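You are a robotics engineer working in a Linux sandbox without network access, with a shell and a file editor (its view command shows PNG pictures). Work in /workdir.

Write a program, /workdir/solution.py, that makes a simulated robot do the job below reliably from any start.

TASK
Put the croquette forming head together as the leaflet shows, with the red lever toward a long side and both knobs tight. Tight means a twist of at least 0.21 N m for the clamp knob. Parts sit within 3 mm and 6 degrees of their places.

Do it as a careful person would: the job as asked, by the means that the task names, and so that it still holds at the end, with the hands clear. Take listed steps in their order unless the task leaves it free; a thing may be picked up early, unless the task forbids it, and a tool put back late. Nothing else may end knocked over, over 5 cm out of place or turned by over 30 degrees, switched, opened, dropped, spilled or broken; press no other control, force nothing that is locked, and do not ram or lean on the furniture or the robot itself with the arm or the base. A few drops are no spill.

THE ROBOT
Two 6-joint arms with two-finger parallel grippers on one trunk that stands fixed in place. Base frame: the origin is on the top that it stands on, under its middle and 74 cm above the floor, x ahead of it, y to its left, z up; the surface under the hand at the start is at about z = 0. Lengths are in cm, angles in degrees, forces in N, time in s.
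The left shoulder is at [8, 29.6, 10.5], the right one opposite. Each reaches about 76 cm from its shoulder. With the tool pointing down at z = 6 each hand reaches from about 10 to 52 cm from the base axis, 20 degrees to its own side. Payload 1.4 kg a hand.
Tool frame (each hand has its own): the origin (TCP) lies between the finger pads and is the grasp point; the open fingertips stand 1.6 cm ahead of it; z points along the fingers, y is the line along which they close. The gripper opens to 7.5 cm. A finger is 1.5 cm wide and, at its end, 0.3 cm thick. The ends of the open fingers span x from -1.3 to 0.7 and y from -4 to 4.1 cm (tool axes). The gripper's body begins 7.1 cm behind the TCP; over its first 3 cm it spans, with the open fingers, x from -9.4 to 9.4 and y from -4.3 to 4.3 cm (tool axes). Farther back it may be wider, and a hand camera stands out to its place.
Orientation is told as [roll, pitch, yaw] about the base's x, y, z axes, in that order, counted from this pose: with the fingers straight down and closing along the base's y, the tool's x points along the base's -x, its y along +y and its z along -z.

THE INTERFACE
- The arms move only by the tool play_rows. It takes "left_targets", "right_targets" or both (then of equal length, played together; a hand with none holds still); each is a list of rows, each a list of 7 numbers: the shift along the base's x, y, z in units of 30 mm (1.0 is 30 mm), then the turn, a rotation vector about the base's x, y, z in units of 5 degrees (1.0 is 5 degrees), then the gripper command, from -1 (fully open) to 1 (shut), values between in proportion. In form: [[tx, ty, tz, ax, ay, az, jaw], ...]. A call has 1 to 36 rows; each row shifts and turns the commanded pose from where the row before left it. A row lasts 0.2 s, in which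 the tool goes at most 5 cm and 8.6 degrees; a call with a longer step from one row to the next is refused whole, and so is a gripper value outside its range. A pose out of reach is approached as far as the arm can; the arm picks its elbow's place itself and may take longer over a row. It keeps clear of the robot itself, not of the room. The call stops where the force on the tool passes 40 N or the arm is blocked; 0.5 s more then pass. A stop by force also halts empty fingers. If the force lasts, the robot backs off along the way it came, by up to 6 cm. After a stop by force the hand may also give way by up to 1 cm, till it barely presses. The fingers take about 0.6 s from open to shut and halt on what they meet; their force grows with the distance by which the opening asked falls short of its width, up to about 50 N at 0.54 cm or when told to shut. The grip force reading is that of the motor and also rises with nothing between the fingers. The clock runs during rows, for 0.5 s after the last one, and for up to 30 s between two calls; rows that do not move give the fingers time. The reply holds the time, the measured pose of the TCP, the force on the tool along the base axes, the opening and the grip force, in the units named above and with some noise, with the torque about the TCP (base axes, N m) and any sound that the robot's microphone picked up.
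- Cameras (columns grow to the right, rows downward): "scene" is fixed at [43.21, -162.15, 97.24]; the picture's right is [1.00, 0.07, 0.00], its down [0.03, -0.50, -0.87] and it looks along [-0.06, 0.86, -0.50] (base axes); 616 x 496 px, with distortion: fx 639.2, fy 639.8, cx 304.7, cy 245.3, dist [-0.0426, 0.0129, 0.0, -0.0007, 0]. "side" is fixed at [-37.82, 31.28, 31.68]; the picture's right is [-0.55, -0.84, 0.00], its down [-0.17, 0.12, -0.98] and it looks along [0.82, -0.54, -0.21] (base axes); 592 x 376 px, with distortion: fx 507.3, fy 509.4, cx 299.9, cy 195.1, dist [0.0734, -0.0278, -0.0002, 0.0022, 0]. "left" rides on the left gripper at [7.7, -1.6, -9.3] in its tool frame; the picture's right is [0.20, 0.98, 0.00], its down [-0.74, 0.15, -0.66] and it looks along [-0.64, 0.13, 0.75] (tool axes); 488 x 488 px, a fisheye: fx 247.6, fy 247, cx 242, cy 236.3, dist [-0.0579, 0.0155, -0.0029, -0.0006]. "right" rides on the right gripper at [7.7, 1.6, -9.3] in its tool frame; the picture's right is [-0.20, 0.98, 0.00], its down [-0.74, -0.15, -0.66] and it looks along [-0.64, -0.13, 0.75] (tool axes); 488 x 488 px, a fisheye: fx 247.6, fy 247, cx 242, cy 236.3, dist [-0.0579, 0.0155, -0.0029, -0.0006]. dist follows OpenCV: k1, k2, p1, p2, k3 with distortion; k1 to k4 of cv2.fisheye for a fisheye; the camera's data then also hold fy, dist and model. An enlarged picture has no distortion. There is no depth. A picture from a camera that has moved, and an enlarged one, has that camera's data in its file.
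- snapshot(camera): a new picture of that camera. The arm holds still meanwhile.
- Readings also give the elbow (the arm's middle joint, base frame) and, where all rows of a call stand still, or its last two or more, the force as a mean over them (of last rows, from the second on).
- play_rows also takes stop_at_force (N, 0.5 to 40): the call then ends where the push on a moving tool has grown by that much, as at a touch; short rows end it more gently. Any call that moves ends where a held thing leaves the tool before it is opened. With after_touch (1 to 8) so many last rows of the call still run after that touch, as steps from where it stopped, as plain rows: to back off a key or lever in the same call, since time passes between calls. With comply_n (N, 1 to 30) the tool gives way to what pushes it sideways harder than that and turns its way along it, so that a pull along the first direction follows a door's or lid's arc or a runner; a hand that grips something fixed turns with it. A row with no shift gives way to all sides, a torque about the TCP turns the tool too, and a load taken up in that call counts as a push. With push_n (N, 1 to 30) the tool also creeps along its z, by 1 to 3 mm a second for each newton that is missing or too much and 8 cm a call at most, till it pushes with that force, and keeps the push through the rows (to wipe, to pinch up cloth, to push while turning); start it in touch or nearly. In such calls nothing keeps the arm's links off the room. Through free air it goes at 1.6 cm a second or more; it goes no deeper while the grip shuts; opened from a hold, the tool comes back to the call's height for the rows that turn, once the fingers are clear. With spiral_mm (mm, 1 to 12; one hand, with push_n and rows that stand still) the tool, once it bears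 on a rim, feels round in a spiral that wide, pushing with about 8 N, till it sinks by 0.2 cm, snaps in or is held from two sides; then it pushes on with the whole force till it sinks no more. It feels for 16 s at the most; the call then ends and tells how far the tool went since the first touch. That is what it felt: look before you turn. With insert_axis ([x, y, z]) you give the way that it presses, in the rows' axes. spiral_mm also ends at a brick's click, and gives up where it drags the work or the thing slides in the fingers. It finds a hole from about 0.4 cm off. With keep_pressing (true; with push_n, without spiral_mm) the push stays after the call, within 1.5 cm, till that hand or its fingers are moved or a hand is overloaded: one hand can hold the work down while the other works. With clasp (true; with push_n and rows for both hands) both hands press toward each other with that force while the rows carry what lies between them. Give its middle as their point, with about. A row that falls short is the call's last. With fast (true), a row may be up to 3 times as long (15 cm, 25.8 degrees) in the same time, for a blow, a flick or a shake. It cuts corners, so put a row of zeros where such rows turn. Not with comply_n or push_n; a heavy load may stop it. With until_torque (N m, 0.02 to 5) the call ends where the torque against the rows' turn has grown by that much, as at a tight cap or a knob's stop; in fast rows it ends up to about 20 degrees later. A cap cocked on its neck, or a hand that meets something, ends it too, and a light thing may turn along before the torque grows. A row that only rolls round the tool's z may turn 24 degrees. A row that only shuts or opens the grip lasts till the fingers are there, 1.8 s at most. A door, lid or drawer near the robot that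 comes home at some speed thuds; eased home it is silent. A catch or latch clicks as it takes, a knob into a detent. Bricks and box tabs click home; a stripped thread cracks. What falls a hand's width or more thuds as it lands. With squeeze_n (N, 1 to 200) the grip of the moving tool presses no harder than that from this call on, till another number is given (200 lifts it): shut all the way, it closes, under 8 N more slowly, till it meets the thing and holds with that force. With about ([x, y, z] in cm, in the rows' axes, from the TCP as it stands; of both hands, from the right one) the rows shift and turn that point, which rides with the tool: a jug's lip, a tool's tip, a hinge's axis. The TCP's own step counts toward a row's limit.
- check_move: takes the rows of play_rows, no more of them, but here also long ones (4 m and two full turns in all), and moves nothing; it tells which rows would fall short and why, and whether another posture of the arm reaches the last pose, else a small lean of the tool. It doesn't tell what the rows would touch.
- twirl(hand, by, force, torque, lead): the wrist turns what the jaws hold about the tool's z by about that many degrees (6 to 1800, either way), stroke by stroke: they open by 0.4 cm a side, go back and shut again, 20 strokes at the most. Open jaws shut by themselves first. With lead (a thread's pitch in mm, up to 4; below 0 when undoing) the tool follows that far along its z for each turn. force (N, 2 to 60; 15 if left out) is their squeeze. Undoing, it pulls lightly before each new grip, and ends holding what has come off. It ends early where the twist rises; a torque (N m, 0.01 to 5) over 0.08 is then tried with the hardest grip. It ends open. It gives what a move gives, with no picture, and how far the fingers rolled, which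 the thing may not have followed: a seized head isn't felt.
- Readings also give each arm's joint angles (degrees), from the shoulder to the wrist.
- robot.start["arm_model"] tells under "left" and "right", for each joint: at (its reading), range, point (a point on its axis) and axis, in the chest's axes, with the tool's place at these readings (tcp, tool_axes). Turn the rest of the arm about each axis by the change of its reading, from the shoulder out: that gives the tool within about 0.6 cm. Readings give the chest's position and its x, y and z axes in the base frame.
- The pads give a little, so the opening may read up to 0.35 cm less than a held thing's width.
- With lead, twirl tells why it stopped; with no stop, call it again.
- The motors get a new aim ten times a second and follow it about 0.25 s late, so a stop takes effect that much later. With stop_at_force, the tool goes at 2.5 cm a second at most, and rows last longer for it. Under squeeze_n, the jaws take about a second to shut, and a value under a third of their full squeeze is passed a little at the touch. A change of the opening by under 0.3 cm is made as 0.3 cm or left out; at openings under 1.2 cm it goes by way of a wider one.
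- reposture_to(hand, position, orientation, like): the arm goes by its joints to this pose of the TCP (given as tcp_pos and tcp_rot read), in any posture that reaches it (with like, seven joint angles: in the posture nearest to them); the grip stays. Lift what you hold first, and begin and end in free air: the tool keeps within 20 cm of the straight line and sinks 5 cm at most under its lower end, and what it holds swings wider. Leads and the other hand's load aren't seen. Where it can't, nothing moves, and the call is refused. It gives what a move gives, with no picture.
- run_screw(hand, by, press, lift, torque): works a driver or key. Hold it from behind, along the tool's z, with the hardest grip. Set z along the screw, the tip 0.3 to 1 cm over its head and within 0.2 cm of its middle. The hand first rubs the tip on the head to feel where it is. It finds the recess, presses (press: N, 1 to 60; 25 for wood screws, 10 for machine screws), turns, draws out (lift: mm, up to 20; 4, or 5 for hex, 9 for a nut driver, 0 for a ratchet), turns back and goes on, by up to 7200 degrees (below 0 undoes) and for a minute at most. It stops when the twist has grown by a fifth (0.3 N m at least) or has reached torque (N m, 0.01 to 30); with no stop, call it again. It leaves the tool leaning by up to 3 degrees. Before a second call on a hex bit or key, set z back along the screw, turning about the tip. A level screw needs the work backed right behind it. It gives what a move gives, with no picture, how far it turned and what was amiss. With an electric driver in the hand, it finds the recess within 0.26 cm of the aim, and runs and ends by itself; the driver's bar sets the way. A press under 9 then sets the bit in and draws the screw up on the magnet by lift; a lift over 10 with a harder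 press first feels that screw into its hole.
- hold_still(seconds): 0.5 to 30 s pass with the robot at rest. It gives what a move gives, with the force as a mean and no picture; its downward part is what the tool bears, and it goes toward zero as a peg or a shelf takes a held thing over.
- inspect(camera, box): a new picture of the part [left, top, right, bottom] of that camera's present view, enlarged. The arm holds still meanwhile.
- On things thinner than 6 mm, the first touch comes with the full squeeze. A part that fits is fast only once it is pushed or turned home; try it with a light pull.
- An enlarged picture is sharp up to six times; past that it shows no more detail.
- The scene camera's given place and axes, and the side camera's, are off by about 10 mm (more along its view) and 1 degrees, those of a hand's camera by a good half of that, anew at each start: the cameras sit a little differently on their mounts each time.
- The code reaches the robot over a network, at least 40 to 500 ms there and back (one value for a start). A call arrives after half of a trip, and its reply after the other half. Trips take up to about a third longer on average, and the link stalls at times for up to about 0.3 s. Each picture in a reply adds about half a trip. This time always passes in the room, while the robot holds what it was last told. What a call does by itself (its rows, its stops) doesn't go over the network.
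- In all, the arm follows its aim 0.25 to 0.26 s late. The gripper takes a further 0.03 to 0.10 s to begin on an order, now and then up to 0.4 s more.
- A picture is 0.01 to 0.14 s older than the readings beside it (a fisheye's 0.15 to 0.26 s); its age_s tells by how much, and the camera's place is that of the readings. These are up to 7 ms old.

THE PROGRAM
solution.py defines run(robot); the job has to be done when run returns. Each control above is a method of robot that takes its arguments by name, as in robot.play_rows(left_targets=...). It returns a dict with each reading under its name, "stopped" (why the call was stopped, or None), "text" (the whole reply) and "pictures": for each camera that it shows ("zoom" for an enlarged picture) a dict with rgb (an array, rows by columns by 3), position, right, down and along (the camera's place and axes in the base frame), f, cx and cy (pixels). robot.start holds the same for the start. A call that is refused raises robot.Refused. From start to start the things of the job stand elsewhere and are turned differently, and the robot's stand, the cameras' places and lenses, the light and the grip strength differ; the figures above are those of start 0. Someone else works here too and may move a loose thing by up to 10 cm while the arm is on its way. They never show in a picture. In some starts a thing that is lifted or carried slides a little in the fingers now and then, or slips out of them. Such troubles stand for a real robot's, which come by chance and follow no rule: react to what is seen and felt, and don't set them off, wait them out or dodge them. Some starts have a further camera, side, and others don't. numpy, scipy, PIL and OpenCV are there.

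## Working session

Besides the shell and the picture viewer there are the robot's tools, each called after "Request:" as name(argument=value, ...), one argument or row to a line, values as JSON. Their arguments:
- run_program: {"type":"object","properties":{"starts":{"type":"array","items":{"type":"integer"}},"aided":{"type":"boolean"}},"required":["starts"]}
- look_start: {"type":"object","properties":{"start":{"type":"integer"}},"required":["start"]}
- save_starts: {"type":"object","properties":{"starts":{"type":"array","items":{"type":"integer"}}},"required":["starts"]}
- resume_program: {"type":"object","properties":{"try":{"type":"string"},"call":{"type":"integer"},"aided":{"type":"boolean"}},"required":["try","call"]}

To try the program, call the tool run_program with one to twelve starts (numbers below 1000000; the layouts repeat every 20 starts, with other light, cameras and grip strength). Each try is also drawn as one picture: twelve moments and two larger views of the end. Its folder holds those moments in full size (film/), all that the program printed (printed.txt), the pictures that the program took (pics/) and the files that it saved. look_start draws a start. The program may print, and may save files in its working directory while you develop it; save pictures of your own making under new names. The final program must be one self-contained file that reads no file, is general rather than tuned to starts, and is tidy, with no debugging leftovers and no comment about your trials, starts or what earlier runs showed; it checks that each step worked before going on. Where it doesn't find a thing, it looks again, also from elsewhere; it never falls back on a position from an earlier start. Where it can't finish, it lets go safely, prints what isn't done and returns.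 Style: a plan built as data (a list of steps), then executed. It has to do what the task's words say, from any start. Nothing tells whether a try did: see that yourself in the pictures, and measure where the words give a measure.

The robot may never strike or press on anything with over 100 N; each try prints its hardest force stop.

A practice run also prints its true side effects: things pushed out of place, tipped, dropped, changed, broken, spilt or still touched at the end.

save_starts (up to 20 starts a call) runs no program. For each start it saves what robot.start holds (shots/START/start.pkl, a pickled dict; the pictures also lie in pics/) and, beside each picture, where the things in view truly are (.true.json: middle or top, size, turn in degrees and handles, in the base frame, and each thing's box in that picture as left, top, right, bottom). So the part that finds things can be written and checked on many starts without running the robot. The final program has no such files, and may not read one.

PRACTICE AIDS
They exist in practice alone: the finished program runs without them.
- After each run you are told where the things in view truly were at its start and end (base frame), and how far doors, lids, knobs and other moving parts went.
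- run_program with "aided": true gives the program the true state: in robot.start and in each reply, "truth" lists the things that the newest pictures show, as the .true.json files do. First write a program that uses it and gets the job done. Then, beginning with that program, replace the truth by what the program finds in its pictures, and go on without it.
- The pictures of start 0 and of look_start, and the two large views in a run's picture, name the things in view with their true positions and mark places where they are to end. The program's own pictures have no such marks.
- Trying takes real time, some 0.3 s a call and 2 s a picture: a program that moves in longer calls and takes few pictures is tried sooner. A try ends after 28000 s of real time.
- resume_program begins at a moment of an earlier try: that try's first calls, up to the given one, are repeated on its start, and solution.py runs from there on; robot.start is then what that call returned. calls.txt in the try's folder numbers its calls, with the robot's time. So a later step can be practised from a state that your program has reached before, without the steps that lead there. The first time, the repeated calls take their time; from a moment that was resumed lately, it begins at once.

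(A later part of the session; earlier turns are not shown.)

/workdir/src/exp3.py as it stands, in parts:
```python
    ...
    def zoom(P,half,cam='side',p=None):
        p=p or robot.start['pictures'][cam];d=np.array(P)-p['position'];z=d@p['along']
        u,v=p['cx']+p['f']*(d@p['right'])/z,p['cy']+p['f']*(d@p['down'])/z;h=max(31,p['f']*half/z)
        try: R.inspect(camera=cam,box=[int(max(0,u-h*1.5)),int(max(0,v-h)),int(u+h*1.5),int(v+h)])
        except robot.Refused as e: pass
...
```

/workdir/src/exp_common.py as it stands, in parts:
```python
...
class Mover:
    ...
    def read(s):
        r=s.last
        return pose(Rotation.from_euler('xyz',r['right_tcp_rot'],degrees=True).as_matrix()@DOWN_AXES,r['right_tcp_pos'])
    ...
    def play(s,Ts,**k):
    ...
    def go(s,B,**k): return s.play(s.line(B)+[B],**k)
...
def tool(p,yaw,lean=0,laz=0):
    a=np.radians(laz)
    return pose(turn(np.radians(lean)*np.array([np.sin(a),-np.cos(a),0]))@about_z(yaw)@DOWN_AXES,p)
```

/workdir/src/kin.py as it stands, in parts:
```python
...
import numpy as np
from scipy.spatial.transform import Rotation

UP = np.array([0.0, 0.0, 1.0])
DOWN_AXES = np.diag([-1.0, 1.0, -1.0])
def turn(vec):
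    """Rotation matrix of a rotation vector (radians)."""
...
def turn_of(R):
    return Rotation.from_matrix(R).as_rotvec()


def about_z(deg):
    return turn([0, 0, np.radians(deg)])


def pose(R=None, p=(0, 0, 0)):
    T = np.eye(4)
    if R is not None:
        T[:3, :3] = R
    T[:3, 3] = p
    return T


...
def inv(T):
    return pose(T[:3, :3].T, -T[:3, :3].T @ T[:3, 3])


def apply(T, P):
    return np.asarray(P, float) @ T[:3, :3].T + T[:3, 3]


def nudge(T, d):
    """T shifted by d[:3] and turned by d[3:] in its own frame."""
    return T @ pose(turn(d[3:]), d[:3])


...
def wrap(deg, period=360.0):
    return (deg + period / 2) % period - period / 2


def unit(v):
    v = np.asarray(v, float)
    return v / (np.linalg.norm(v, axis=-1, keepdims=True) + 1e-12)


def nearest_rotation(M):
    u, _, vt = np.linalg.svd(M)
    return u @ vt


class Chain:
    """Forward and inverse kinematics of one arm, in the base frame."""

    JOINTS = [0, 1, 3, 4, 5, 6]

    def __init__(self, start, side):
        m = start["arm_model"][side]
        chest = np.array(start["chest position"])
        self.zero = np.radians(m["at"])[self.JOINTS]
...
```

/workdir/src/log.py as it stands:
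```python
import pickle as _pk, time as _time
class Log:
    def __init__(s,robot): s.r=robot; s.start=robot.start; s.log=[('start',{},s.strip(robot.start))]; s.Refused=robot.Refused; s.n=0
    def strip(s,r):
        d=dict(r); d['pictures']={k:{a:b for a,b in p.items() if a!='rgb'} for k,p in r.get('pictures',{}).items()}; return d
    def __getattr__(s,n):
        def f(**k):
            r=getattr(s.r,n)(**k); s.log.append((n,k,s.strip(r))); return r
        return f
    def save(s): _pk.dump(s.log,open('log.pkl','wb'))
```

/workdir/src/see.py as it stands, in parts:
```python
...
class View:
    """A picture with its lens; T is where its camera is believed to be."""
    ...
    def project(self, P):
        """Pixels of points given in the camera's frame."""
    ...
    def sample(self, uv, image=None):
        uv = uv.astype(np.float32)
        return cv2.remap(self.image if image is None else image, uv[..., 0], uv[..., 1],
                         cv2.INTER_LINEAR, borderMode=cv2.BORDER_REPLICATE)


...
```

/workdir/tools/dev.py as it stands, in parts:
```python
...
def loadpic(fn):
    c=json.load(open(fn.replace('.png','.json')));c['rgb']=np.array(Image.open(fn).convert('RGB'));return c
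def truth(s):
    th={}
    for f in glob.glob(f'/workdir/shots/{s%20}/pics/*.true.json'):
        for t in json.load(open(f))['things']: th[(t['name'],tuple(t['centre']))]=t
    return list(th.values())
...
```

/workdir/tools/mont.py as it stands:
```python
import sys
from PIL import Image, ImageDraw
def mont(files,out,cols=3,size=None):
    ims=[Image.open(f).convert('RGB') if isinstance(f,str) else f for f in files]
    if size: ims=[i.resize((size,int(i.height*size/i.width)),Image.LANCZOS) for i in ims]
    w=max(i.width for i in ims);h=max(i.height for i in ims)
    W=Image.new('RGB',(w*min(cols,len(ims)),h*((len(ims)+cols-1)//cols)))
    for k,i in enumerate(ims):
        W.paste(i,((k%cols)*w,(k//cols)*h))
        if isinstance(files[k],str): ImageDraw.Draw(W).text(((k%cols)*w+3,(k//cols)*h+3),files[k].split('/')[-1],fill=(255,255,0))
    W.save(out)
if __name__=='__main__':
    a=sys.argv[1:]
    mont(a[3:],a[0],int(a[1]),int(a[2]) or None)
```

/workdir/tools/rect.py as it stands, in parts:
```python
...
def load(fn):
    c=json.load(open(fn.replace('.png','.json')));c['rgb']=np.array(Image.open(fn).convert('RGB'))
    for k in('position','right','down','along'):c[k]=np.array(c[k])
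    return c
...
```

View /tmp/a.png

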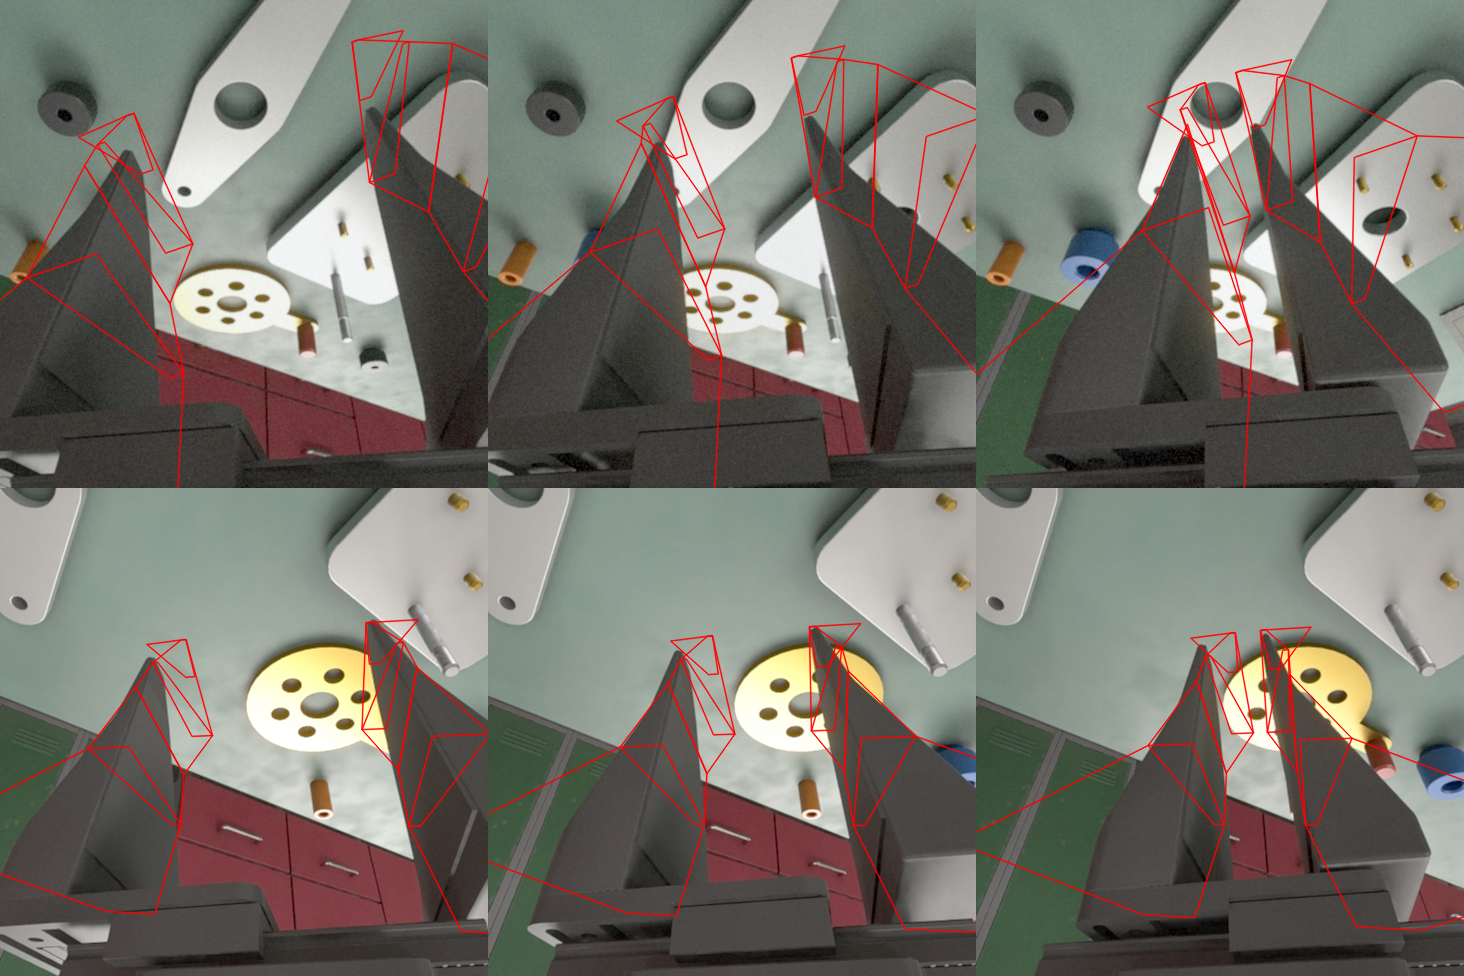

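```bash
cd /workdir; cat > src/exp6.py <<'E'
def run(robot):
    R=Log(robot);M=Mover(R);ch=M.ch
    M.go(pose(M.cmd[:3,:3],M.cmd[:3,3]+[0,0,1]))
    M.go(tool([24,-28,11],0,-25,0))
    for j in(-1,-.5,0,.5,.9):
        M.jaw=j;M.play([M.cmd]*4)
        R.inspect(camera='right',box=[134,170,354,390])
    R.snapshot(camera='right')
    R.save()
E
cat src/kin.py src/log.py src/exp_common.py src/exp6.py > solution.py
```

```text
(no output)
```

Request:
run_program(
  starts=[1,3,18],
)

```text
start 1: the program ran to its end; ended at 15 s after 13 calls; force stops 0; side effects: none; picture: runs/010_start1/film.png
truly, at the start (base frame, cm): forming head plate middle [42.2, -20.5, 3.6], turned -44.0 degrees; iris jaw middle [7.5, -11.6, 1.5], turned 111.0 degrees; iris jaw middle [13.0, -1.9, 1.5], turned 78.0 degrees; iris jaw middle [27.2, 0.6, 1.5], turned 85.0 degrees; iris jaw middle [14.2, -23.8, 1.5], turned 109.0 degrees; iris jaw middle [39.3, -1.2, 1.5], turned -12.0 degrees; iris jaw middle [32.4, 7.3, 1.5], turned -135.0 degrees; drive ring middle [56.6, -32.1, 1.7], turned 131.0 degrees; bridge plate middle [35.1, -42.4, 0.5], turned -44.0 degrees; dough nozzle middle [66.1, -18.2, 1.7], turned -145.0 degrees; filling tube middle [21.9, -22.2, 2.2], turned -55.0 degrees; spacer sleeve middle [49.0, -9.3, 1.6], turned 158.0 degrees; spacer sleeve middle [33.4, -27.0, 1.6], turned 145.0 degrees; clamp knob middle [23.8, -7.9, 0.9], turned -16.0 degrees; clamp knob middle [41.5, -37.3, 0.9], turned -32.0 degrees; forming head leaflet middle [53.6, 9.8, 13.3], turned -45.0 degrees
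truly, at the end (base frame, cm): forming head plate middle [42.2, -20.5, 3.6], turned -44.0 degrees; iris jaw middle [7.5, -11.6, 1.5], turned 111.0 degrees; iris jaw middle [13.0, -1.9, 1.5], turned 78.0 degrees; iris jaw middle [27.2, 0.6, 1.5], turned 85.0 degrees; iris jaw middle [14.2, -23.8, 1.5], turned 109.0 degrees; iris jaw middle [39.3, -1.2, 1.5], turned -12.0 degrees; iris jaw middle [32.4, 7.3, 1.5], turned -135.0 degrees; drive ring middle [56.6, -32.1, 1.7], turned 131.0 degrees; bridge plate middle [35.1, -42.4, 0.5], turned -44.0 degrees; dough nozzle middle [66.1, -18.2, 1.7], turned -145.0 degrees; filling tube middle [21.9, -22.2, 2.2], turned -55.0 degrees; spacer sleeve middle [49.0, -9.3, 1.6], turned 158.0 degrees; spacer sleeve middle [33.4, -27.0, 1.6], turned 145.0 degrees; clamp knob middle [23.8, -7.9, 0.9], turned -16.0 degrees; clamp knob middle [41.5, -37.3, 0.9], turned -32.0 degrees; forming head leaflet middle [53.6, 9.8, 13.3], turned -45.0 degrees

start 3: the program ran to its end; ended at 15 s after 13 calls; force stops 0; side effects: none; picture: runs/010_start3/film.png
truly, at the start (base frame, cm): forming head plate middle [46.1, -14.4, 3.6], turned -117.0 degrees; iris jaw middle [41.5, 8.2, 1.5], turned -30.0 degrees; iris jaw middle [30.3, -9.6, 1.5], turned 81.0 degrees; iris jaw middle [16.9, 11.4, 1.5], turned -27.0 degrees; iris jaw middle [17.4, -2.9, 1.5], turned -142.0 degrees; iris jaw middle [34.1, 2.5, 1.5], turned 74.0 degrees; iris jaw middle [28.4, 10.5, 1.5], turned -120.0 degrees; drive ring middle [54.6, -32.4, 1.7], turned -35.0 degrees; bridge plate middle [26.0, -34.9, 0.5], turned -56.0 degrees; dough nozzle middle [43.8, -41.7, 1.7], turned 77.0 degrees; filling tube middle [15.2, -10.5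, 2.2], turned 80.0 degrees; spacer sleeve middle [51.6, -0.4, 1.6], turned -73.0 degrees; spacer sleeve middle [32.0, -26.6, 1.6], turned -62.0 degrees; clamp knob middle [32.1, 16.1, 0.9], turned 51.0 degrees; clamp knob middle [60.8, -18.4, 0.9], turned 67.0 degrees; forming head leaflet middle [53.7, 16.9, 13.3], turned -45.0 degrees
truly, at the end (base frame, cm): forming head plate middle [46.1, -14.4, 3.6], turned -117.0 degrees; iris jaw middle [41.5, 8.2, 1.5], turned -30.0 degrees; iris jaw middle [30.3, -9.6, 1.5], turned 81.0 degrees; iris jaw middle [16.9, 11.4, 1.5], turned -27.0 degrees; iris jaw middle [17.4, -2.9, 1.5], turned -142.0 degrees; iris jaw middle [34.1, 2.5, 1.5], turned 74.0 degrees; iris jaw middle [28.4, 10.5, 1.5], turned -120.0 degrees; drive ring middle [54.6, -32.4, 1.7], turned -35.0 degrees; bridge plate middle [26.0, -34.9, 0.5], turned -56.0 degrees; dough nozzle middle [43.8, -41.7, 1.7], turned 77.0 degrees; filling tube middle [15.2, -10.5, 2.2], turned 80.0 degrees; spacer sleeve middle [51.6, -0.4, 1.6], turned -73.0 degrees; spacer sleeve middle [32.0, -26.6, 1.6], turned -62.0 degrees; clamp knob middle [32.1, 16.1, 0.9], turned 51.0 degrees; clamp knob middle [60.8, -18.4, 0.9], turned 67.0 degrees; forming head leaflet middle [53.7, 16.9, 13.3], turned -45.0 degrees

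start 18: the program ran to its end; ended at 17 s after 13 calls; force stops 0; side effects: none; picture: runs/010_start18/film.png
truly, at the start (base frame, cm): forming head plate middle [39.4, -22.4, 3.6], turned -45.0 degrees; iris jaw middle [20.9, -36.0, 1.5], turned 29.0 degrees; iris jaw middle [35.3, -4.3, 1.5], turned 69.0 degrees; iris jaw middle [10.8, -18.4, 1.5], turned -8.0 degrees; iris jaw middle [23.1, -10.7, 1.5], turned -110.0 degrees; iris jaw middle [11.0, -3.3, 1.5], turned 38.0 degrees; iris jaw middle [30.1, 7.5, 1.5], turned 103.0 degrees; drive ring middle [57.7, -32.3, 1.7], turned -134.0 degrees; bridge plate middle [29.4, -29.1, 0.5], turned -44.0 degrees; dough nozzle middle [62.2, -22.7, 1.7], turned 141.0 degrees; filling tube middle [68.7, -18.5, 2.2], turned -7.0 degrees; spacer sleeve middle [45.8, -33.6, 1.6], turned -23.0 degrees; spacer sleeve middle [49.5, -41.5, 1.6], turned 76.0 degrees; clamp knob middle [46.2, -2.4, 0.9], turned -40.0 degrees; clamp knob middle [51.0, -18.9, 0.9], turned -24.0 degrees; forming head leaflet middle [53.8, 9.8, 13.3], turned -45.0 degrees
truly, at the end (base frame, cm): forming head plate middle [39.4, -22.4, 3.6], turned -45.0 degrees; iris jaw middle [20.9, -36.0, 1.5], turned 29.0 degrees; iris jaw middle [35.3, -4.3, 1.5], turned 69.0 degrees; iris jaw middle [10.8, -18.4, 1.5], turned -8.0 degrees; iris jaw middle [23.1, -10.7, 1.5], turned -110.0 degrees; iris jaw middle [11.0, -3.3, 1.5], turned 38.0 degrees; iris jaw middle [30.1, 7.5, 1.5], turned 103.0 degrees; drive ring middle [57.7, -32.3, 1.7], turned -134.0 degrees; bridge plate middle [29.4, -29.1, 0.5], turned -44.0 degrees; dough nozzle middle [62.2, -22.7, 1.7], turned 141.0 degrees; filling tube middle [68.7, -18.5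, 2.2], turned -7.0 degrees; spacer sleeve middle [45.8, -33.6, 1.6], turned -23.0 degrees; spacer sleeve middle [49.5, -41.5, 1.6], turned 76.0 degrees; clamp knob middle [46.2, -2.4, 0.9], turned -40.0 degrees; clamp knob middle [51.0, -18.9, 0.9], turned -24.0 degrees; forming head leaflet middle [53.8, 9.8, 13.3], turned -45.0 degrees
```

```bash
cd /workdir; python tools/mont.py /tmp/a.png 4 400 $(for s in 1 3 18; do ls runs/010_start$s/pics/*.png | grep -v 000_ | sed -n '1p;3p;4p;6p'; done)
```

```text
(no output)
```

View /tmp/a.png

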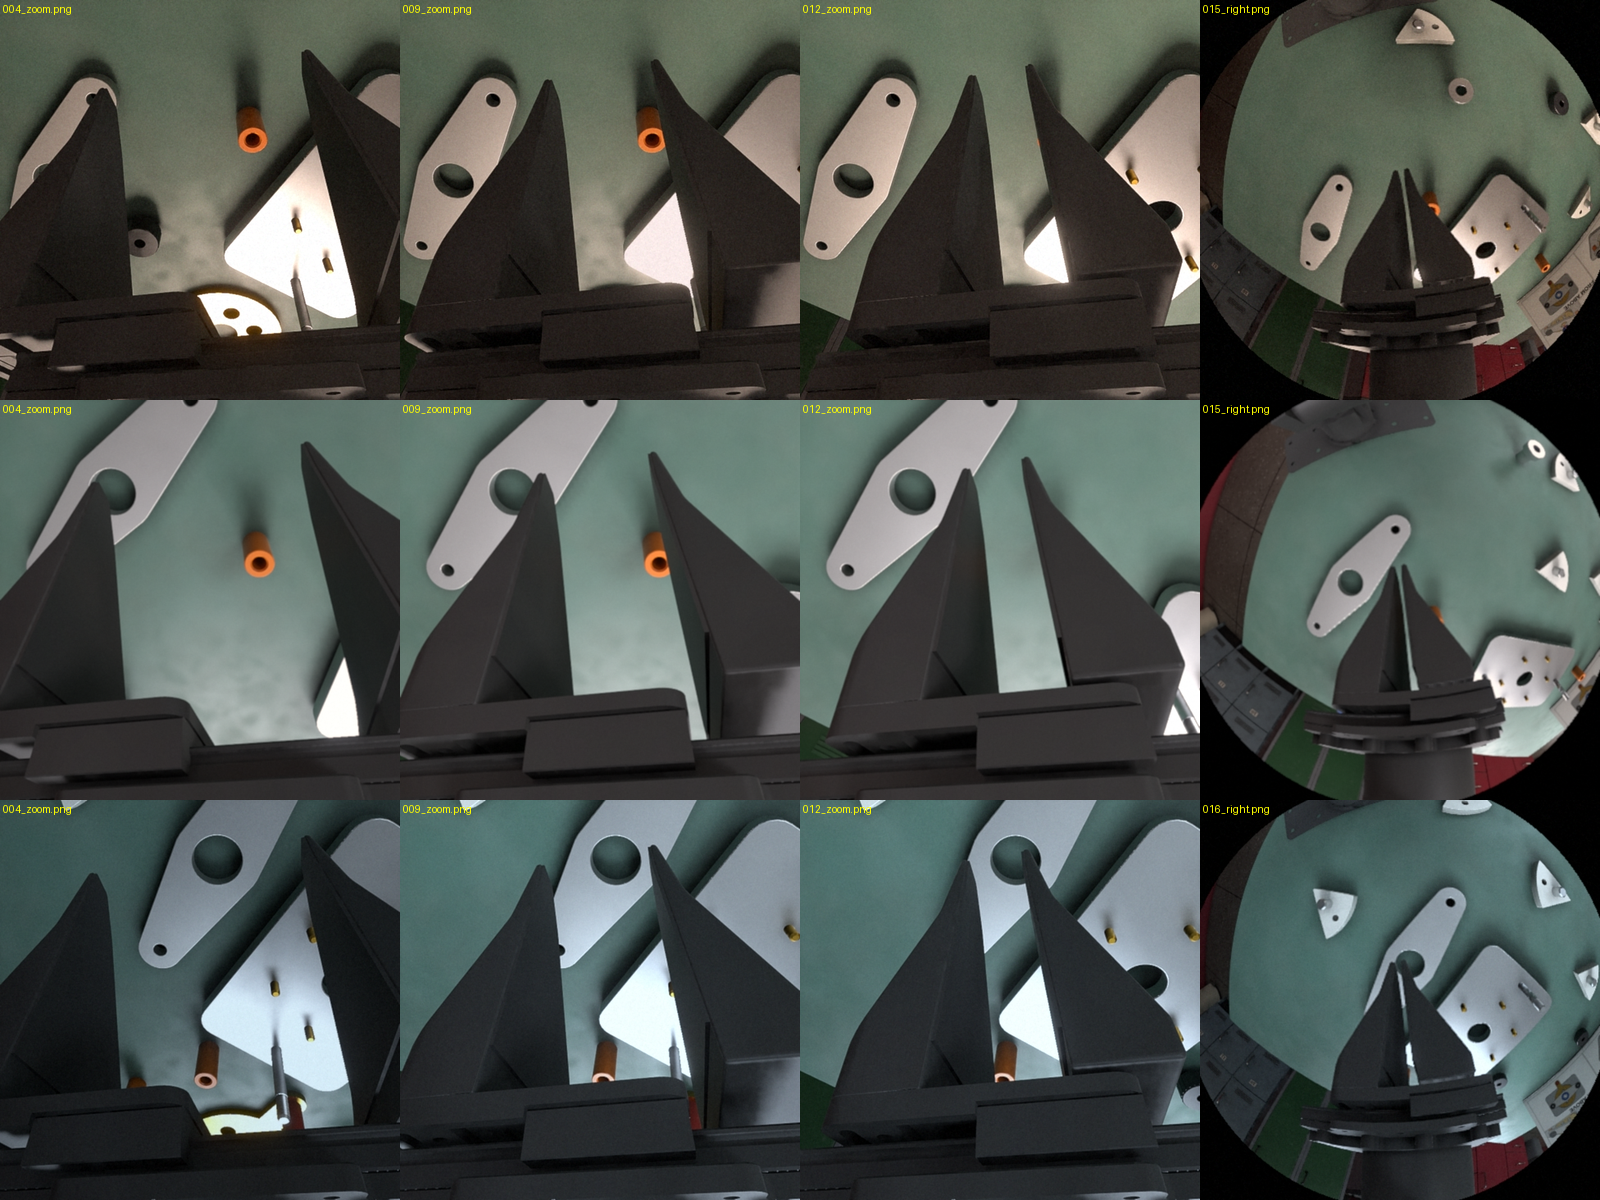

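```bash
cd /workdir; cat > tools/t9.py <<'E'
exec(open('/workdir/tools/dev.py').read())
from scipy.optimize import least_squares
def rd(r): return pose(Rotation.from_euler('xyz',r['right_tcp_rot'],degrees=True).as_matrix()@DOWN_AXES,r['right_tcp_pos'])
D=[];runs=['010_start1','010_start3','010_start18','006_start8','006_start10','006_start5']
for k,s in enumerate(runs):
    L=pickle.load(open(f'/workdir/runs/{s}/log.pkl','rb'));fs=sorted(glob.glob(f'/workdir/runs/{s}/pics/*zoom.png'));fs=[f for f in fs if Image.open(f).size==(488,488)]
    rs=[L[i-1][2] for i,(n,kw,r) in enumerate(L) if n=='inspect' and kw['camera']=='right']
    for f,r in zip(fs,rs):
        v=View(loadpic(f));D.append((k,v,inv(v.read)@rd(r),r['right_grip_width']))
# vertices: sections x 4 corners (front-in, front-out, back-out, back-in)
S0=np.array([[1.6,.5,-.45,0,.15,.15,1.6],[1.3,.6,-.8,0,.27,.27,1.3],[-.9,.7,-2.8,.05,.8,.8,-.9],[-3.2,.8,-4.95,.15,1.7,1.7,-3.2]])
def verts(S,w):
    return np.array([[[[xf,sg*(w/2+yi),z],[xf,sg*(w/2+yf),z],[xb,sg*(w/2+yb),zb],[xb,sg*(w/2+yi),zb]] for z,xf,xb,yi,yf,yb,zb in S] for sg in(1,-1)])
N=len(S0);ED=[((i,c),(i+1,c)) for i in range(N-1) for c in range(4)]+[((0,c),(0,(c+1)%4)) for c in range(4)]
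def UV(S,m,d):
    k,v,X,w=d;return v.project(apply(inv(nudge(inv(X),m[k])),verts(S,w)))
def sil(uv):
    mask=np.zeros((976,976),np.uint8)
    for f in uv:
        for i in range(N-1):cv2.fillConvexPoly(mask,cv2.convexHull(((f[i:i+2].reshape(-1,2)*2+.5)*16).astype(np.int32)),1,shift=4)
    out=[]
    for f in range(2):
        for a,b in ED:
            A,B=uv[f][a],uv[f][b];n=max(1,int(np.hypot(*(B-A))/2.5));t=(np.arange(n)+.5)/n;p=A+t[:,None]*(B-A);nn=unit([A[1]-B[1],B[0]-A[0]])
            for s in(1,-1):
                q=np.round((p+s*1.3*nn)*2+.5).astype(int);ok=(q>8).all(1)&(q<968).all(1)&(p[:,1]<330);q=np.clip(q,0,975)
                for pp in p[ok&(mask[q[:,1],q[:,0]]==0)]:out.append((f,*a,*b,s,*pp,*(s*nn)))
    return np.array(out)
def match(v,o,reach):
    line=o[:,None,6:8]+np.arange(-reach-1,reach+2)[None,:,None]*o[:,None,8:10];I=v.sample(line).mean(2);g=(I[:,2:]-I[:,:-2])/(I[:,:-2]+.05)**.8
    g0=I[:,2:]-I[:,:-2];j=np.clip(g.argmax(1),1,g.shape[1]-2);r=np.arange(len(j))
    for _ in range(2):j=np.clip(j+(g0[r,j+1]>g0[r,j]),1,g.shape[1]-2)
    a,b,c=g0[r,j-1],g0[r,j],g0[r,j+1];off=j-reach+np.clip(.5*(a-c)/np.minimum(a-2*b+c,-1e-9),-.5,.5)
    ok=(g[r,j]>.25)&(I[r,np.maximum(j-2,0)]<.4);return o[ok],o[ok,6:8]+off[ok,None]*o[ok,8:10]
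S=S0.copy();m=np.zeros((6,6));sig=np.tile([.3,.2,.3,.05,.2,.2,.3],(N,1));sig[0,0]=sig[0,1]=sig[0,3]=sig[-1,0]=.003;sig[0,6]=.05
for it,reach in enumerate((40,30,20,12,8,6,4,4,3,3)):
    M=[match(d[1],sil(UV(S,m,d)),reach) for d in D]
    def res(x):
        S=x[:7*N].reshape(N,7);m=x[7*N:].reshape(6,6);o=[]
        for d,(e,p) in zip(D,M):
            uv=UV(S,m,d);i=e[:,:5].astype(int);A,B=uv[i[:,0],i[:,1],i[:,2]],uv[i[:,0],i[:,3],i[:,4]];t=unit(B-A);o.append((p-A)[:,0]*t[:,1]-(p-A)[:,1]*t[:,0])
        return np.concatenate(o)
    x=np.r_[S.ravel(),m.ravel()];xp=np.r_[S0.ravel(),np.zeros(36)];sp=np.r_[sig.ravel()*(.05 if it<2 else 1),np.tile([.5,.5,.5,.009,.009,.009],6)]
    for _ in range(4):
        r=res(x);J=np.array([(res(x+h)-r)/1e-5 for h in np.eye(len(x))*1e-5]).T;w=1/(1+(r/(reach/5))**2)/(reach/1.5)**2
        x=x+np.linalg.solve((J.T*w)@J+np.diag(sp**-2),-(J.T*w)@r-(x-xp)/sp**2)
    S=x[:7*N].reshape(N,7);m=x[7*N:].reshape(6,6);print(reach,len(r),np.median(abs(r)))
print(S);print(m[:,:3],np.degrees(m[:,3:]))
ims=[]
for d in D:
    im=cv2.resize((255*(d[1].rgb/255.)**.6).astype(np.uint8),None,fx=1.5,fy=1.5)
    for p in sil(UV(S,m,d))[:,6:8]:cv2.circle(im,tuple((((p+.5)*1.5-.5)*16).astype(int).tolist()),12,(255,0,0),-1,cv2.LINE_AA,4)
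    ims.append(Image.fromarray(im[:560]))
mont([ims[i] for i in(0,8,11,17)],'/tmp/a.png',2)
E
time python tools/t9.py
```

```text
40 6123 1.410738607865361
30 6672 1.1759512429291847
20 6673 0.3750747614690084
12 6675 0.2542553031129593
8 6680 0.20213668209488844
6 6661 0.18053818693465473
4 6650 0.17065535378632246
4 6630 0.16713339915957942
3 6519 0.15975881974582462
3 6507 0.15851024760323185
[[ 1.6    0.5   -0.528  0.001  0.28   0.168  1.593]
 [ 1.268  0.52  -1.068 -0.021  0.335  0.27   1.015]
 [-1.159  0.536 -2.609  0.051  0.761  0.8   -0.626]
 [-3.2    0.556 -4.864  0.206  1.597  1.7   -3.165]]
[[-0.283  0.072  0.371]
 [ 0.07   0.111  0.832]
 [-0.039  0.323  0.965]
 [-0.198  0.081  1.122]
 [-0.069  0.115  0.079]
 [-0.55  -0.459 -0.123]] [[ 0.377 -0.162  0.635]
 [-0.08  -0.375  0.554]
 [-0.181  0.475 -0.106]
 [ 0.016  0.313 -0.004]
 [-0.451 -0.199  0.535]
 [ 0.213 -0.046 -0.112]]
real	0m7.958s
user	0m12.026s
sys	0m0.235s
```

View /tmp/a.png

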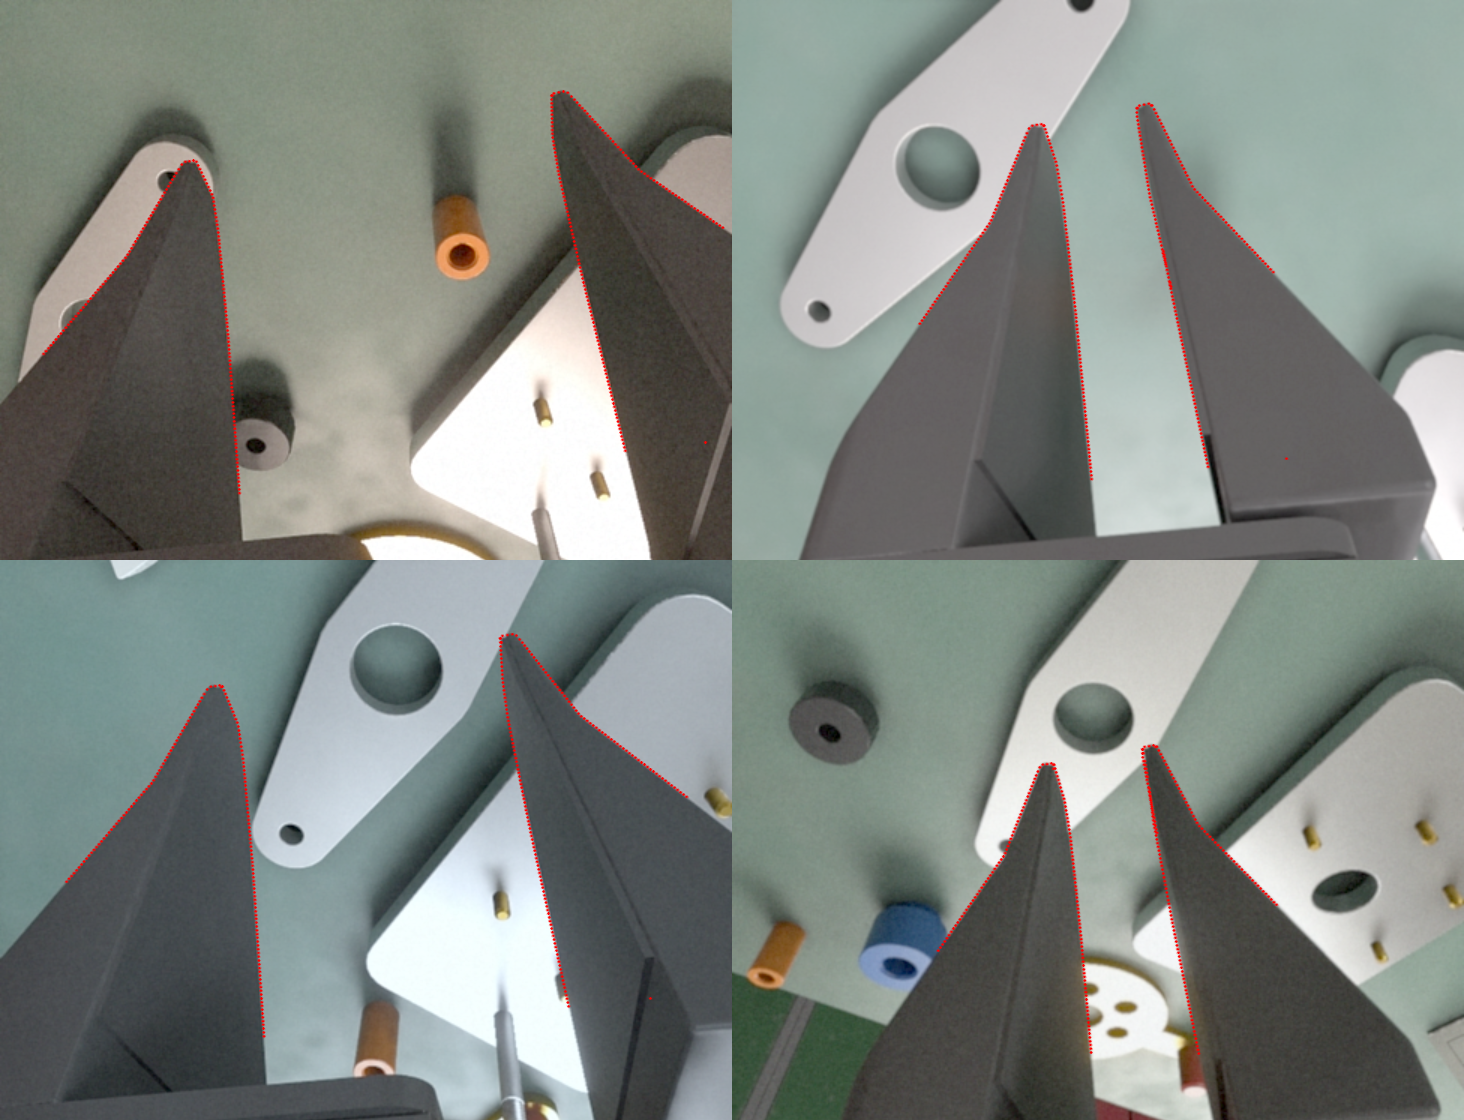

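```bash
cd /workdir; python - <<'E'
exec(open('/workdir/tools/dev.py').read())
ims=[]
for s in (1,2,3,6,9,13):
    st=pickle.load(open(f'/workdir/shots/{s}/start.pkl','rb'));p=st['pictures']['scene'];v=View(p)
    c=v.project(apply(inv(v.read),[28,0,12.]));h=v.f*42/apply(inv(v.read),[28,0,12.])[2]
    ims.append(Image.fromarray(v.rgb).crop((int(c[0]-h*1.2),int(c[1]-h*.8),int(c[0]+h*1.2),int(c[1]+h*.8))).resize((600,400),Image.LANCZOS))
mont(ims,'/tmp/a.png',3)
for s in range(20):print([(t['size'],t['yaw'],t.get('tilt')) for t in truth(s) if 'forming head leaflet' in t['name']],end='')
E
```

```text
[([42.0, 19.3, 26.5], -44.0, 0)][([42.0, 19.3, 26.5], -45.0, 0)][([42.0, 19.3, 26.5], -46.0, 0)][([42.0, 19.3, 26.5], -45.0, 0)][([42.0, 19.3, 26.5], -45.0, 0)][([42.0, 19.3, 26.5], -45.0, 0)][([42.0, 19.3, 26.5], -45.0, 0)][([42.0, 19.3, 26.5], -44.0, 0)][([42.0, 19.3, 26.5], -44.0, 0)][([42.0, 19.3, 26.5], -45.0, 0)][([42.0, 19.3, 26.5], -45.0, 0)][([42.0, 19.3, 26.5], -45.0, 0)][([42.0, 19.3, 26.5], -48.0, 0)][([42.0, 19.3, 26.5], -45.0, 0)][([42.0, 19.3, 26.5], -45.0, 0)][([42.0, 19.3, 26.5], -44.0, 0)][([42.0, 19.3, 26.5], -46.0, 0)][([42.0, 19.3, 26.5], -45.0, 0)][([42.0, 19.3, 26.5], -45.0, 0)][([42.0, 19.3, 26.5], -45.0, 0)]
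```

View /tmp/a.png

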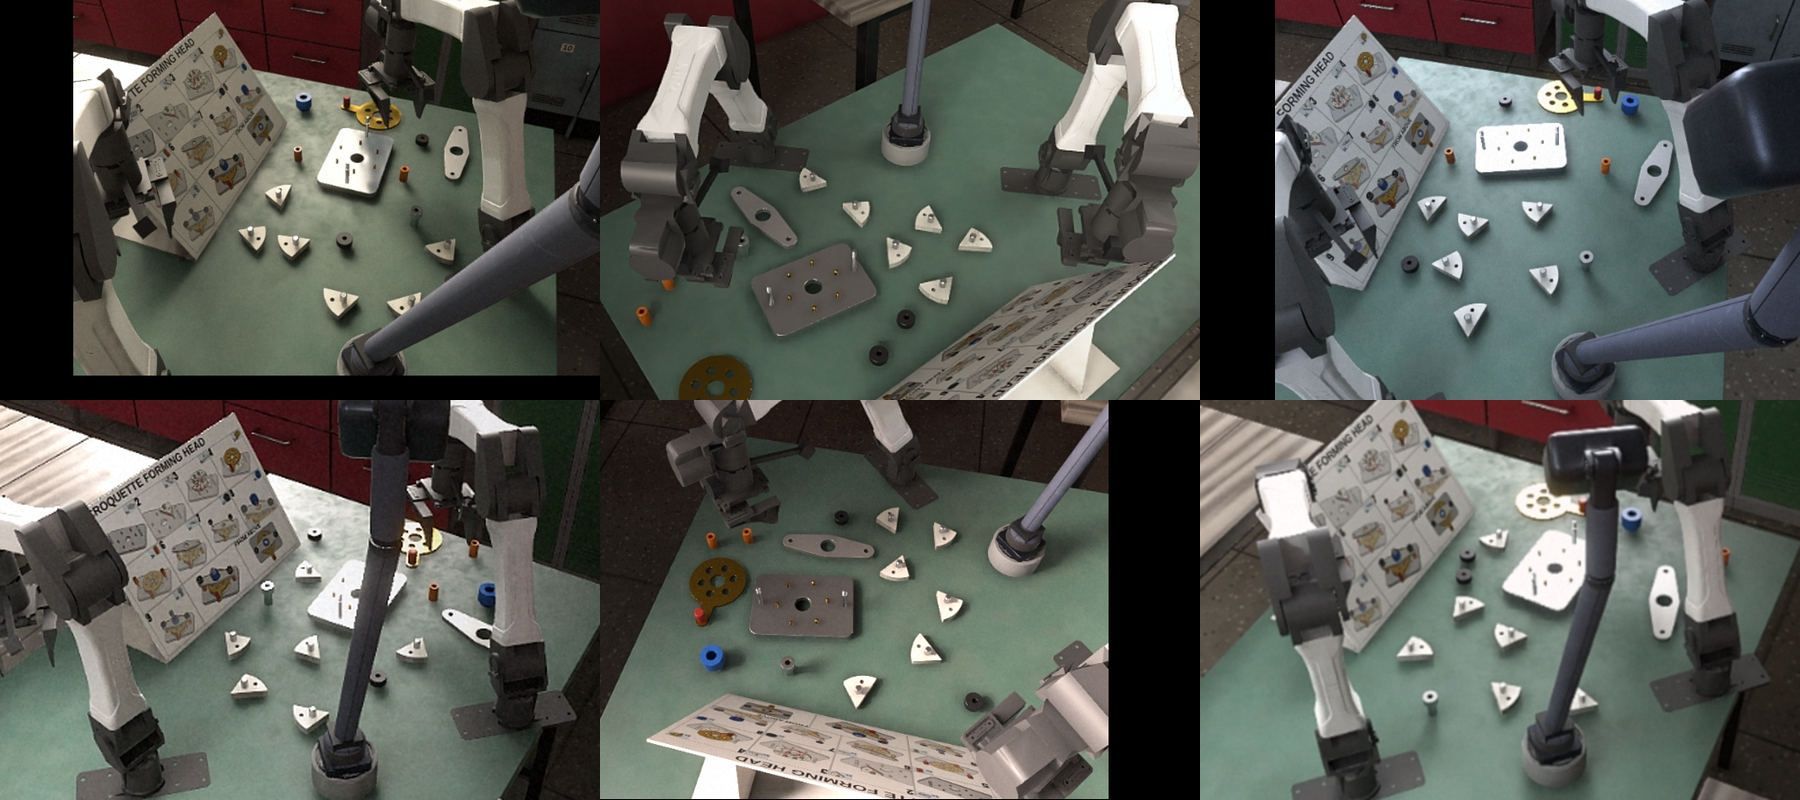

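```bash
cd /workdir; python - <<'E'
import re
s=open('src/kin.py').read()
s=s.replace("from scipy.spatial.transform import Rotation\n","from scipy.optimize import least_squares\nfrom scipy.spatial import ConvexHull\nfrom scipy.spatial.transform import Rotation\n")
i=s.index("class Chain:")
s=s[:i]+'''def cross(a, b):
    return np.array([a[1] * b[2] - a[2] * b[1], a[2] * b[0] - a[0] * b[2], a[0] * b[1] - a[1] * b[0]])


def angle_about(axis, a, b):
    """The turn about the axis that takes a toward b (radians)."""
    return np.arctan2(axis @ cross(a, b), a @ b - (a @ axis) * (b @ axis))


def raised(T, dz):
    return pose(T[:3, :3], T[:3, 3] + dz * UP)


def tilt_of(T):
    return np.degrees(np.arccos(min(1.0, abs(T[2, 2]))))


def tool_pose(p, yaw, lean=0.0):
    """The tool pointing down, turned by yaw, its fingers then swung away from the camera by lean."""
    return pose(about_z(yaw) @ turn([0, -np.radians(lean), 0]) @ DOWN_AXES, p)


class Chain:
    """Forward and inverse kinematics of one arm, in the base frame."""

    JOINTS = [0, 1, 3, 4, 5, 6]

    def __init__(self, start, side):
        m = start["arm_model"][side]
        chest = np.array(start["chest position"])
        self.zero = np.radians(m["at"])[self.JOINTS]
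        self.limits = np.radians(m["range"])[self.JOINTS]
        self.limits[2, 0] = np.radians(22)
        self.points = P = np.array(m["point"])[self.JOINTS] + chest
        self.axes = A = unit(np.array(m["axis"])[self.JOINTS])
        self.tool = pose(nearest_rotation(np.array(m["tool_axes"]).T), m["tcp"] + chest)
        self.wrist = P[5] + A[5] * ((P[4] - P[5]) @ A[5])
        self.base = np.r_[P[0, :2], 0.0]

    def frames(self, q):
        """The tool's pose, and a point on and the direction of each joint's axis."""
        R, p = np.eye(3), np.zeros(3)
        points, axes = np.empty((6, 3)), np.empty((6, 3))
        for i in range(6):
            points[i], axes[i] = R @ self.points[i] + p, R @ self.axes[i]
            R = turn(axes[i] * (q[i] - self.zero[i])) @ R
            p = points[i] - R @ self.points[i]
        return pose(R, p) @ self.tool, points, axes

    def forward(self, q):
        return self.frames(q)[0]

    def inverse(self, T, polish=True):
        """The elbow-up joint angles that reach T (limits not applied), or None."""
        P, A, d = self.points, self.axes, np.zeros(6)
        D = T @ inv(self.tool)
        wrist = apply(D, self.wrist) - P[0]
        d[0] = angle_about(A[0], self.wrist - P[0], wrist)
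        back = turn(-d[0] * A[0])
        R = back @ D[:3, :3]
        pitch = angle_about(A[1], A[5], R @ A[5])
        pitched = turn(pitch * A[1])
        span = P[0] + back @ wrist + pitched @ (P[3] - self.wrist) - P[1]
        upper, fore, span = (v - A[1] * (v @ A[1]) for v in (P[2] - P[1], P[3] - P[2], span))
        bend = (span @ span - upper @ upper - fore @ fore) / (2 * np.sqrt((upper @ upper) * (fore @ fore)))
        if abs(bend) > 0.999:
            return None
        d[2] = np.arccos(bend) - angle_about(A[1], upper, fore)
        d[1] = angle_about(A[1], upper + turn(d[2] * A[1]) @ fore, span)
        d[3] = pitch - d[1] - d[2]
        d[4] = angle_about(A[4], A[5], pitched.T @ R @ A[5])
        d[5] = angle_about(A[5], A[4], (pitched @ turn(d[4] * A[4])).T @ R @ A[4])
        q = wrap(self.zero + d, 2 * np.pi)
        if polish:
            F, points, axes = self.frames(q)
            J = np.vstack([np.cross(axes, F[:3, 3] - points).T, axes.T])
            q += np.linalg.lstsq(J, np.r_[T[:3, 3] - F[:3, 3], turn_of(T[:3, :3] @ F[:3, :3].T)], rcond=1e-5)[0]
        return q

    def margin(self, q):
        """Degrees to the nearest joint limit."""
        return np.degrees(np.minimum(q - self.limits[:, 0], self.limits[:, 1] - q).min())
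'''
open('src/kin_new.py','w').write(s)
E
cp src/kin.py src/kin_old.py; mv src/kin_new.py src/kin.py
python - <<'E'
exec(open('/workdir/tools/dev.py').read())
import time
for s in(0,8):
    st=pickle.load(open(f'/workdir/shots/{s}/start.pkl','rb'));ch=Chain(st,'right');rng=np.random.default_rng(0);E=[];t=time.time()
    for i in range(500):
        q=np.radians(rng.uniform([-60,0,25,-60,50,-118],[100,90,140,88,130,118]));T=ch.forward(q)
        if np.hypot(*(T[:2,3]-[6,-30]))<15 or T[2,3]<0:continue
        E.append([np.abs(ch.inverse(T,p)-q).max() for p in(False,True)])
    print(np.degrees(np.percentile(E,[50,95,100],axis=0)),time.time()-t,len(E))
# pole foot and leaflet from scene pictures
for s,uv in((2,(905-600,148)),(9,(1015-600,562-400))):
    st=pickle.load(open(f'/workdir/shots/{s}/start.pkl','rb'));v=View(st['pictures']['scene'])
    c=v.project(apply(inv(v.read),[28,0,12.]));h=v.f*42/apply(inv(v.read),[28,0,12.])[2]
    u=np.array([int(c[0]-h*1.2)+uv[0]/600*2.4*h,int(c[1]-h*.8)+uv[1]/400*1.6*h]);d=v.read[:3,:3]@np.r_[(u-[v.cx,v.cy])/v.f,1];print(v.read[:3,3]+d*(2-v.read[2,3])/d[2], 50/600*2.4*42)
E
```

```text
[[0.002 0.   ]
 [0.012 0.   ]
 [0.024 0.   ]] 0.14631009101867676 265
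[[0.002 0.   ]
 [0.009 0.   ]
 [0.015 0.   ]] 0.14394831657409668 265
[4.819 0.494 2.   ] 8.399999999999999
[-1.518  1.273  2.   ] 8.399999999999999
```

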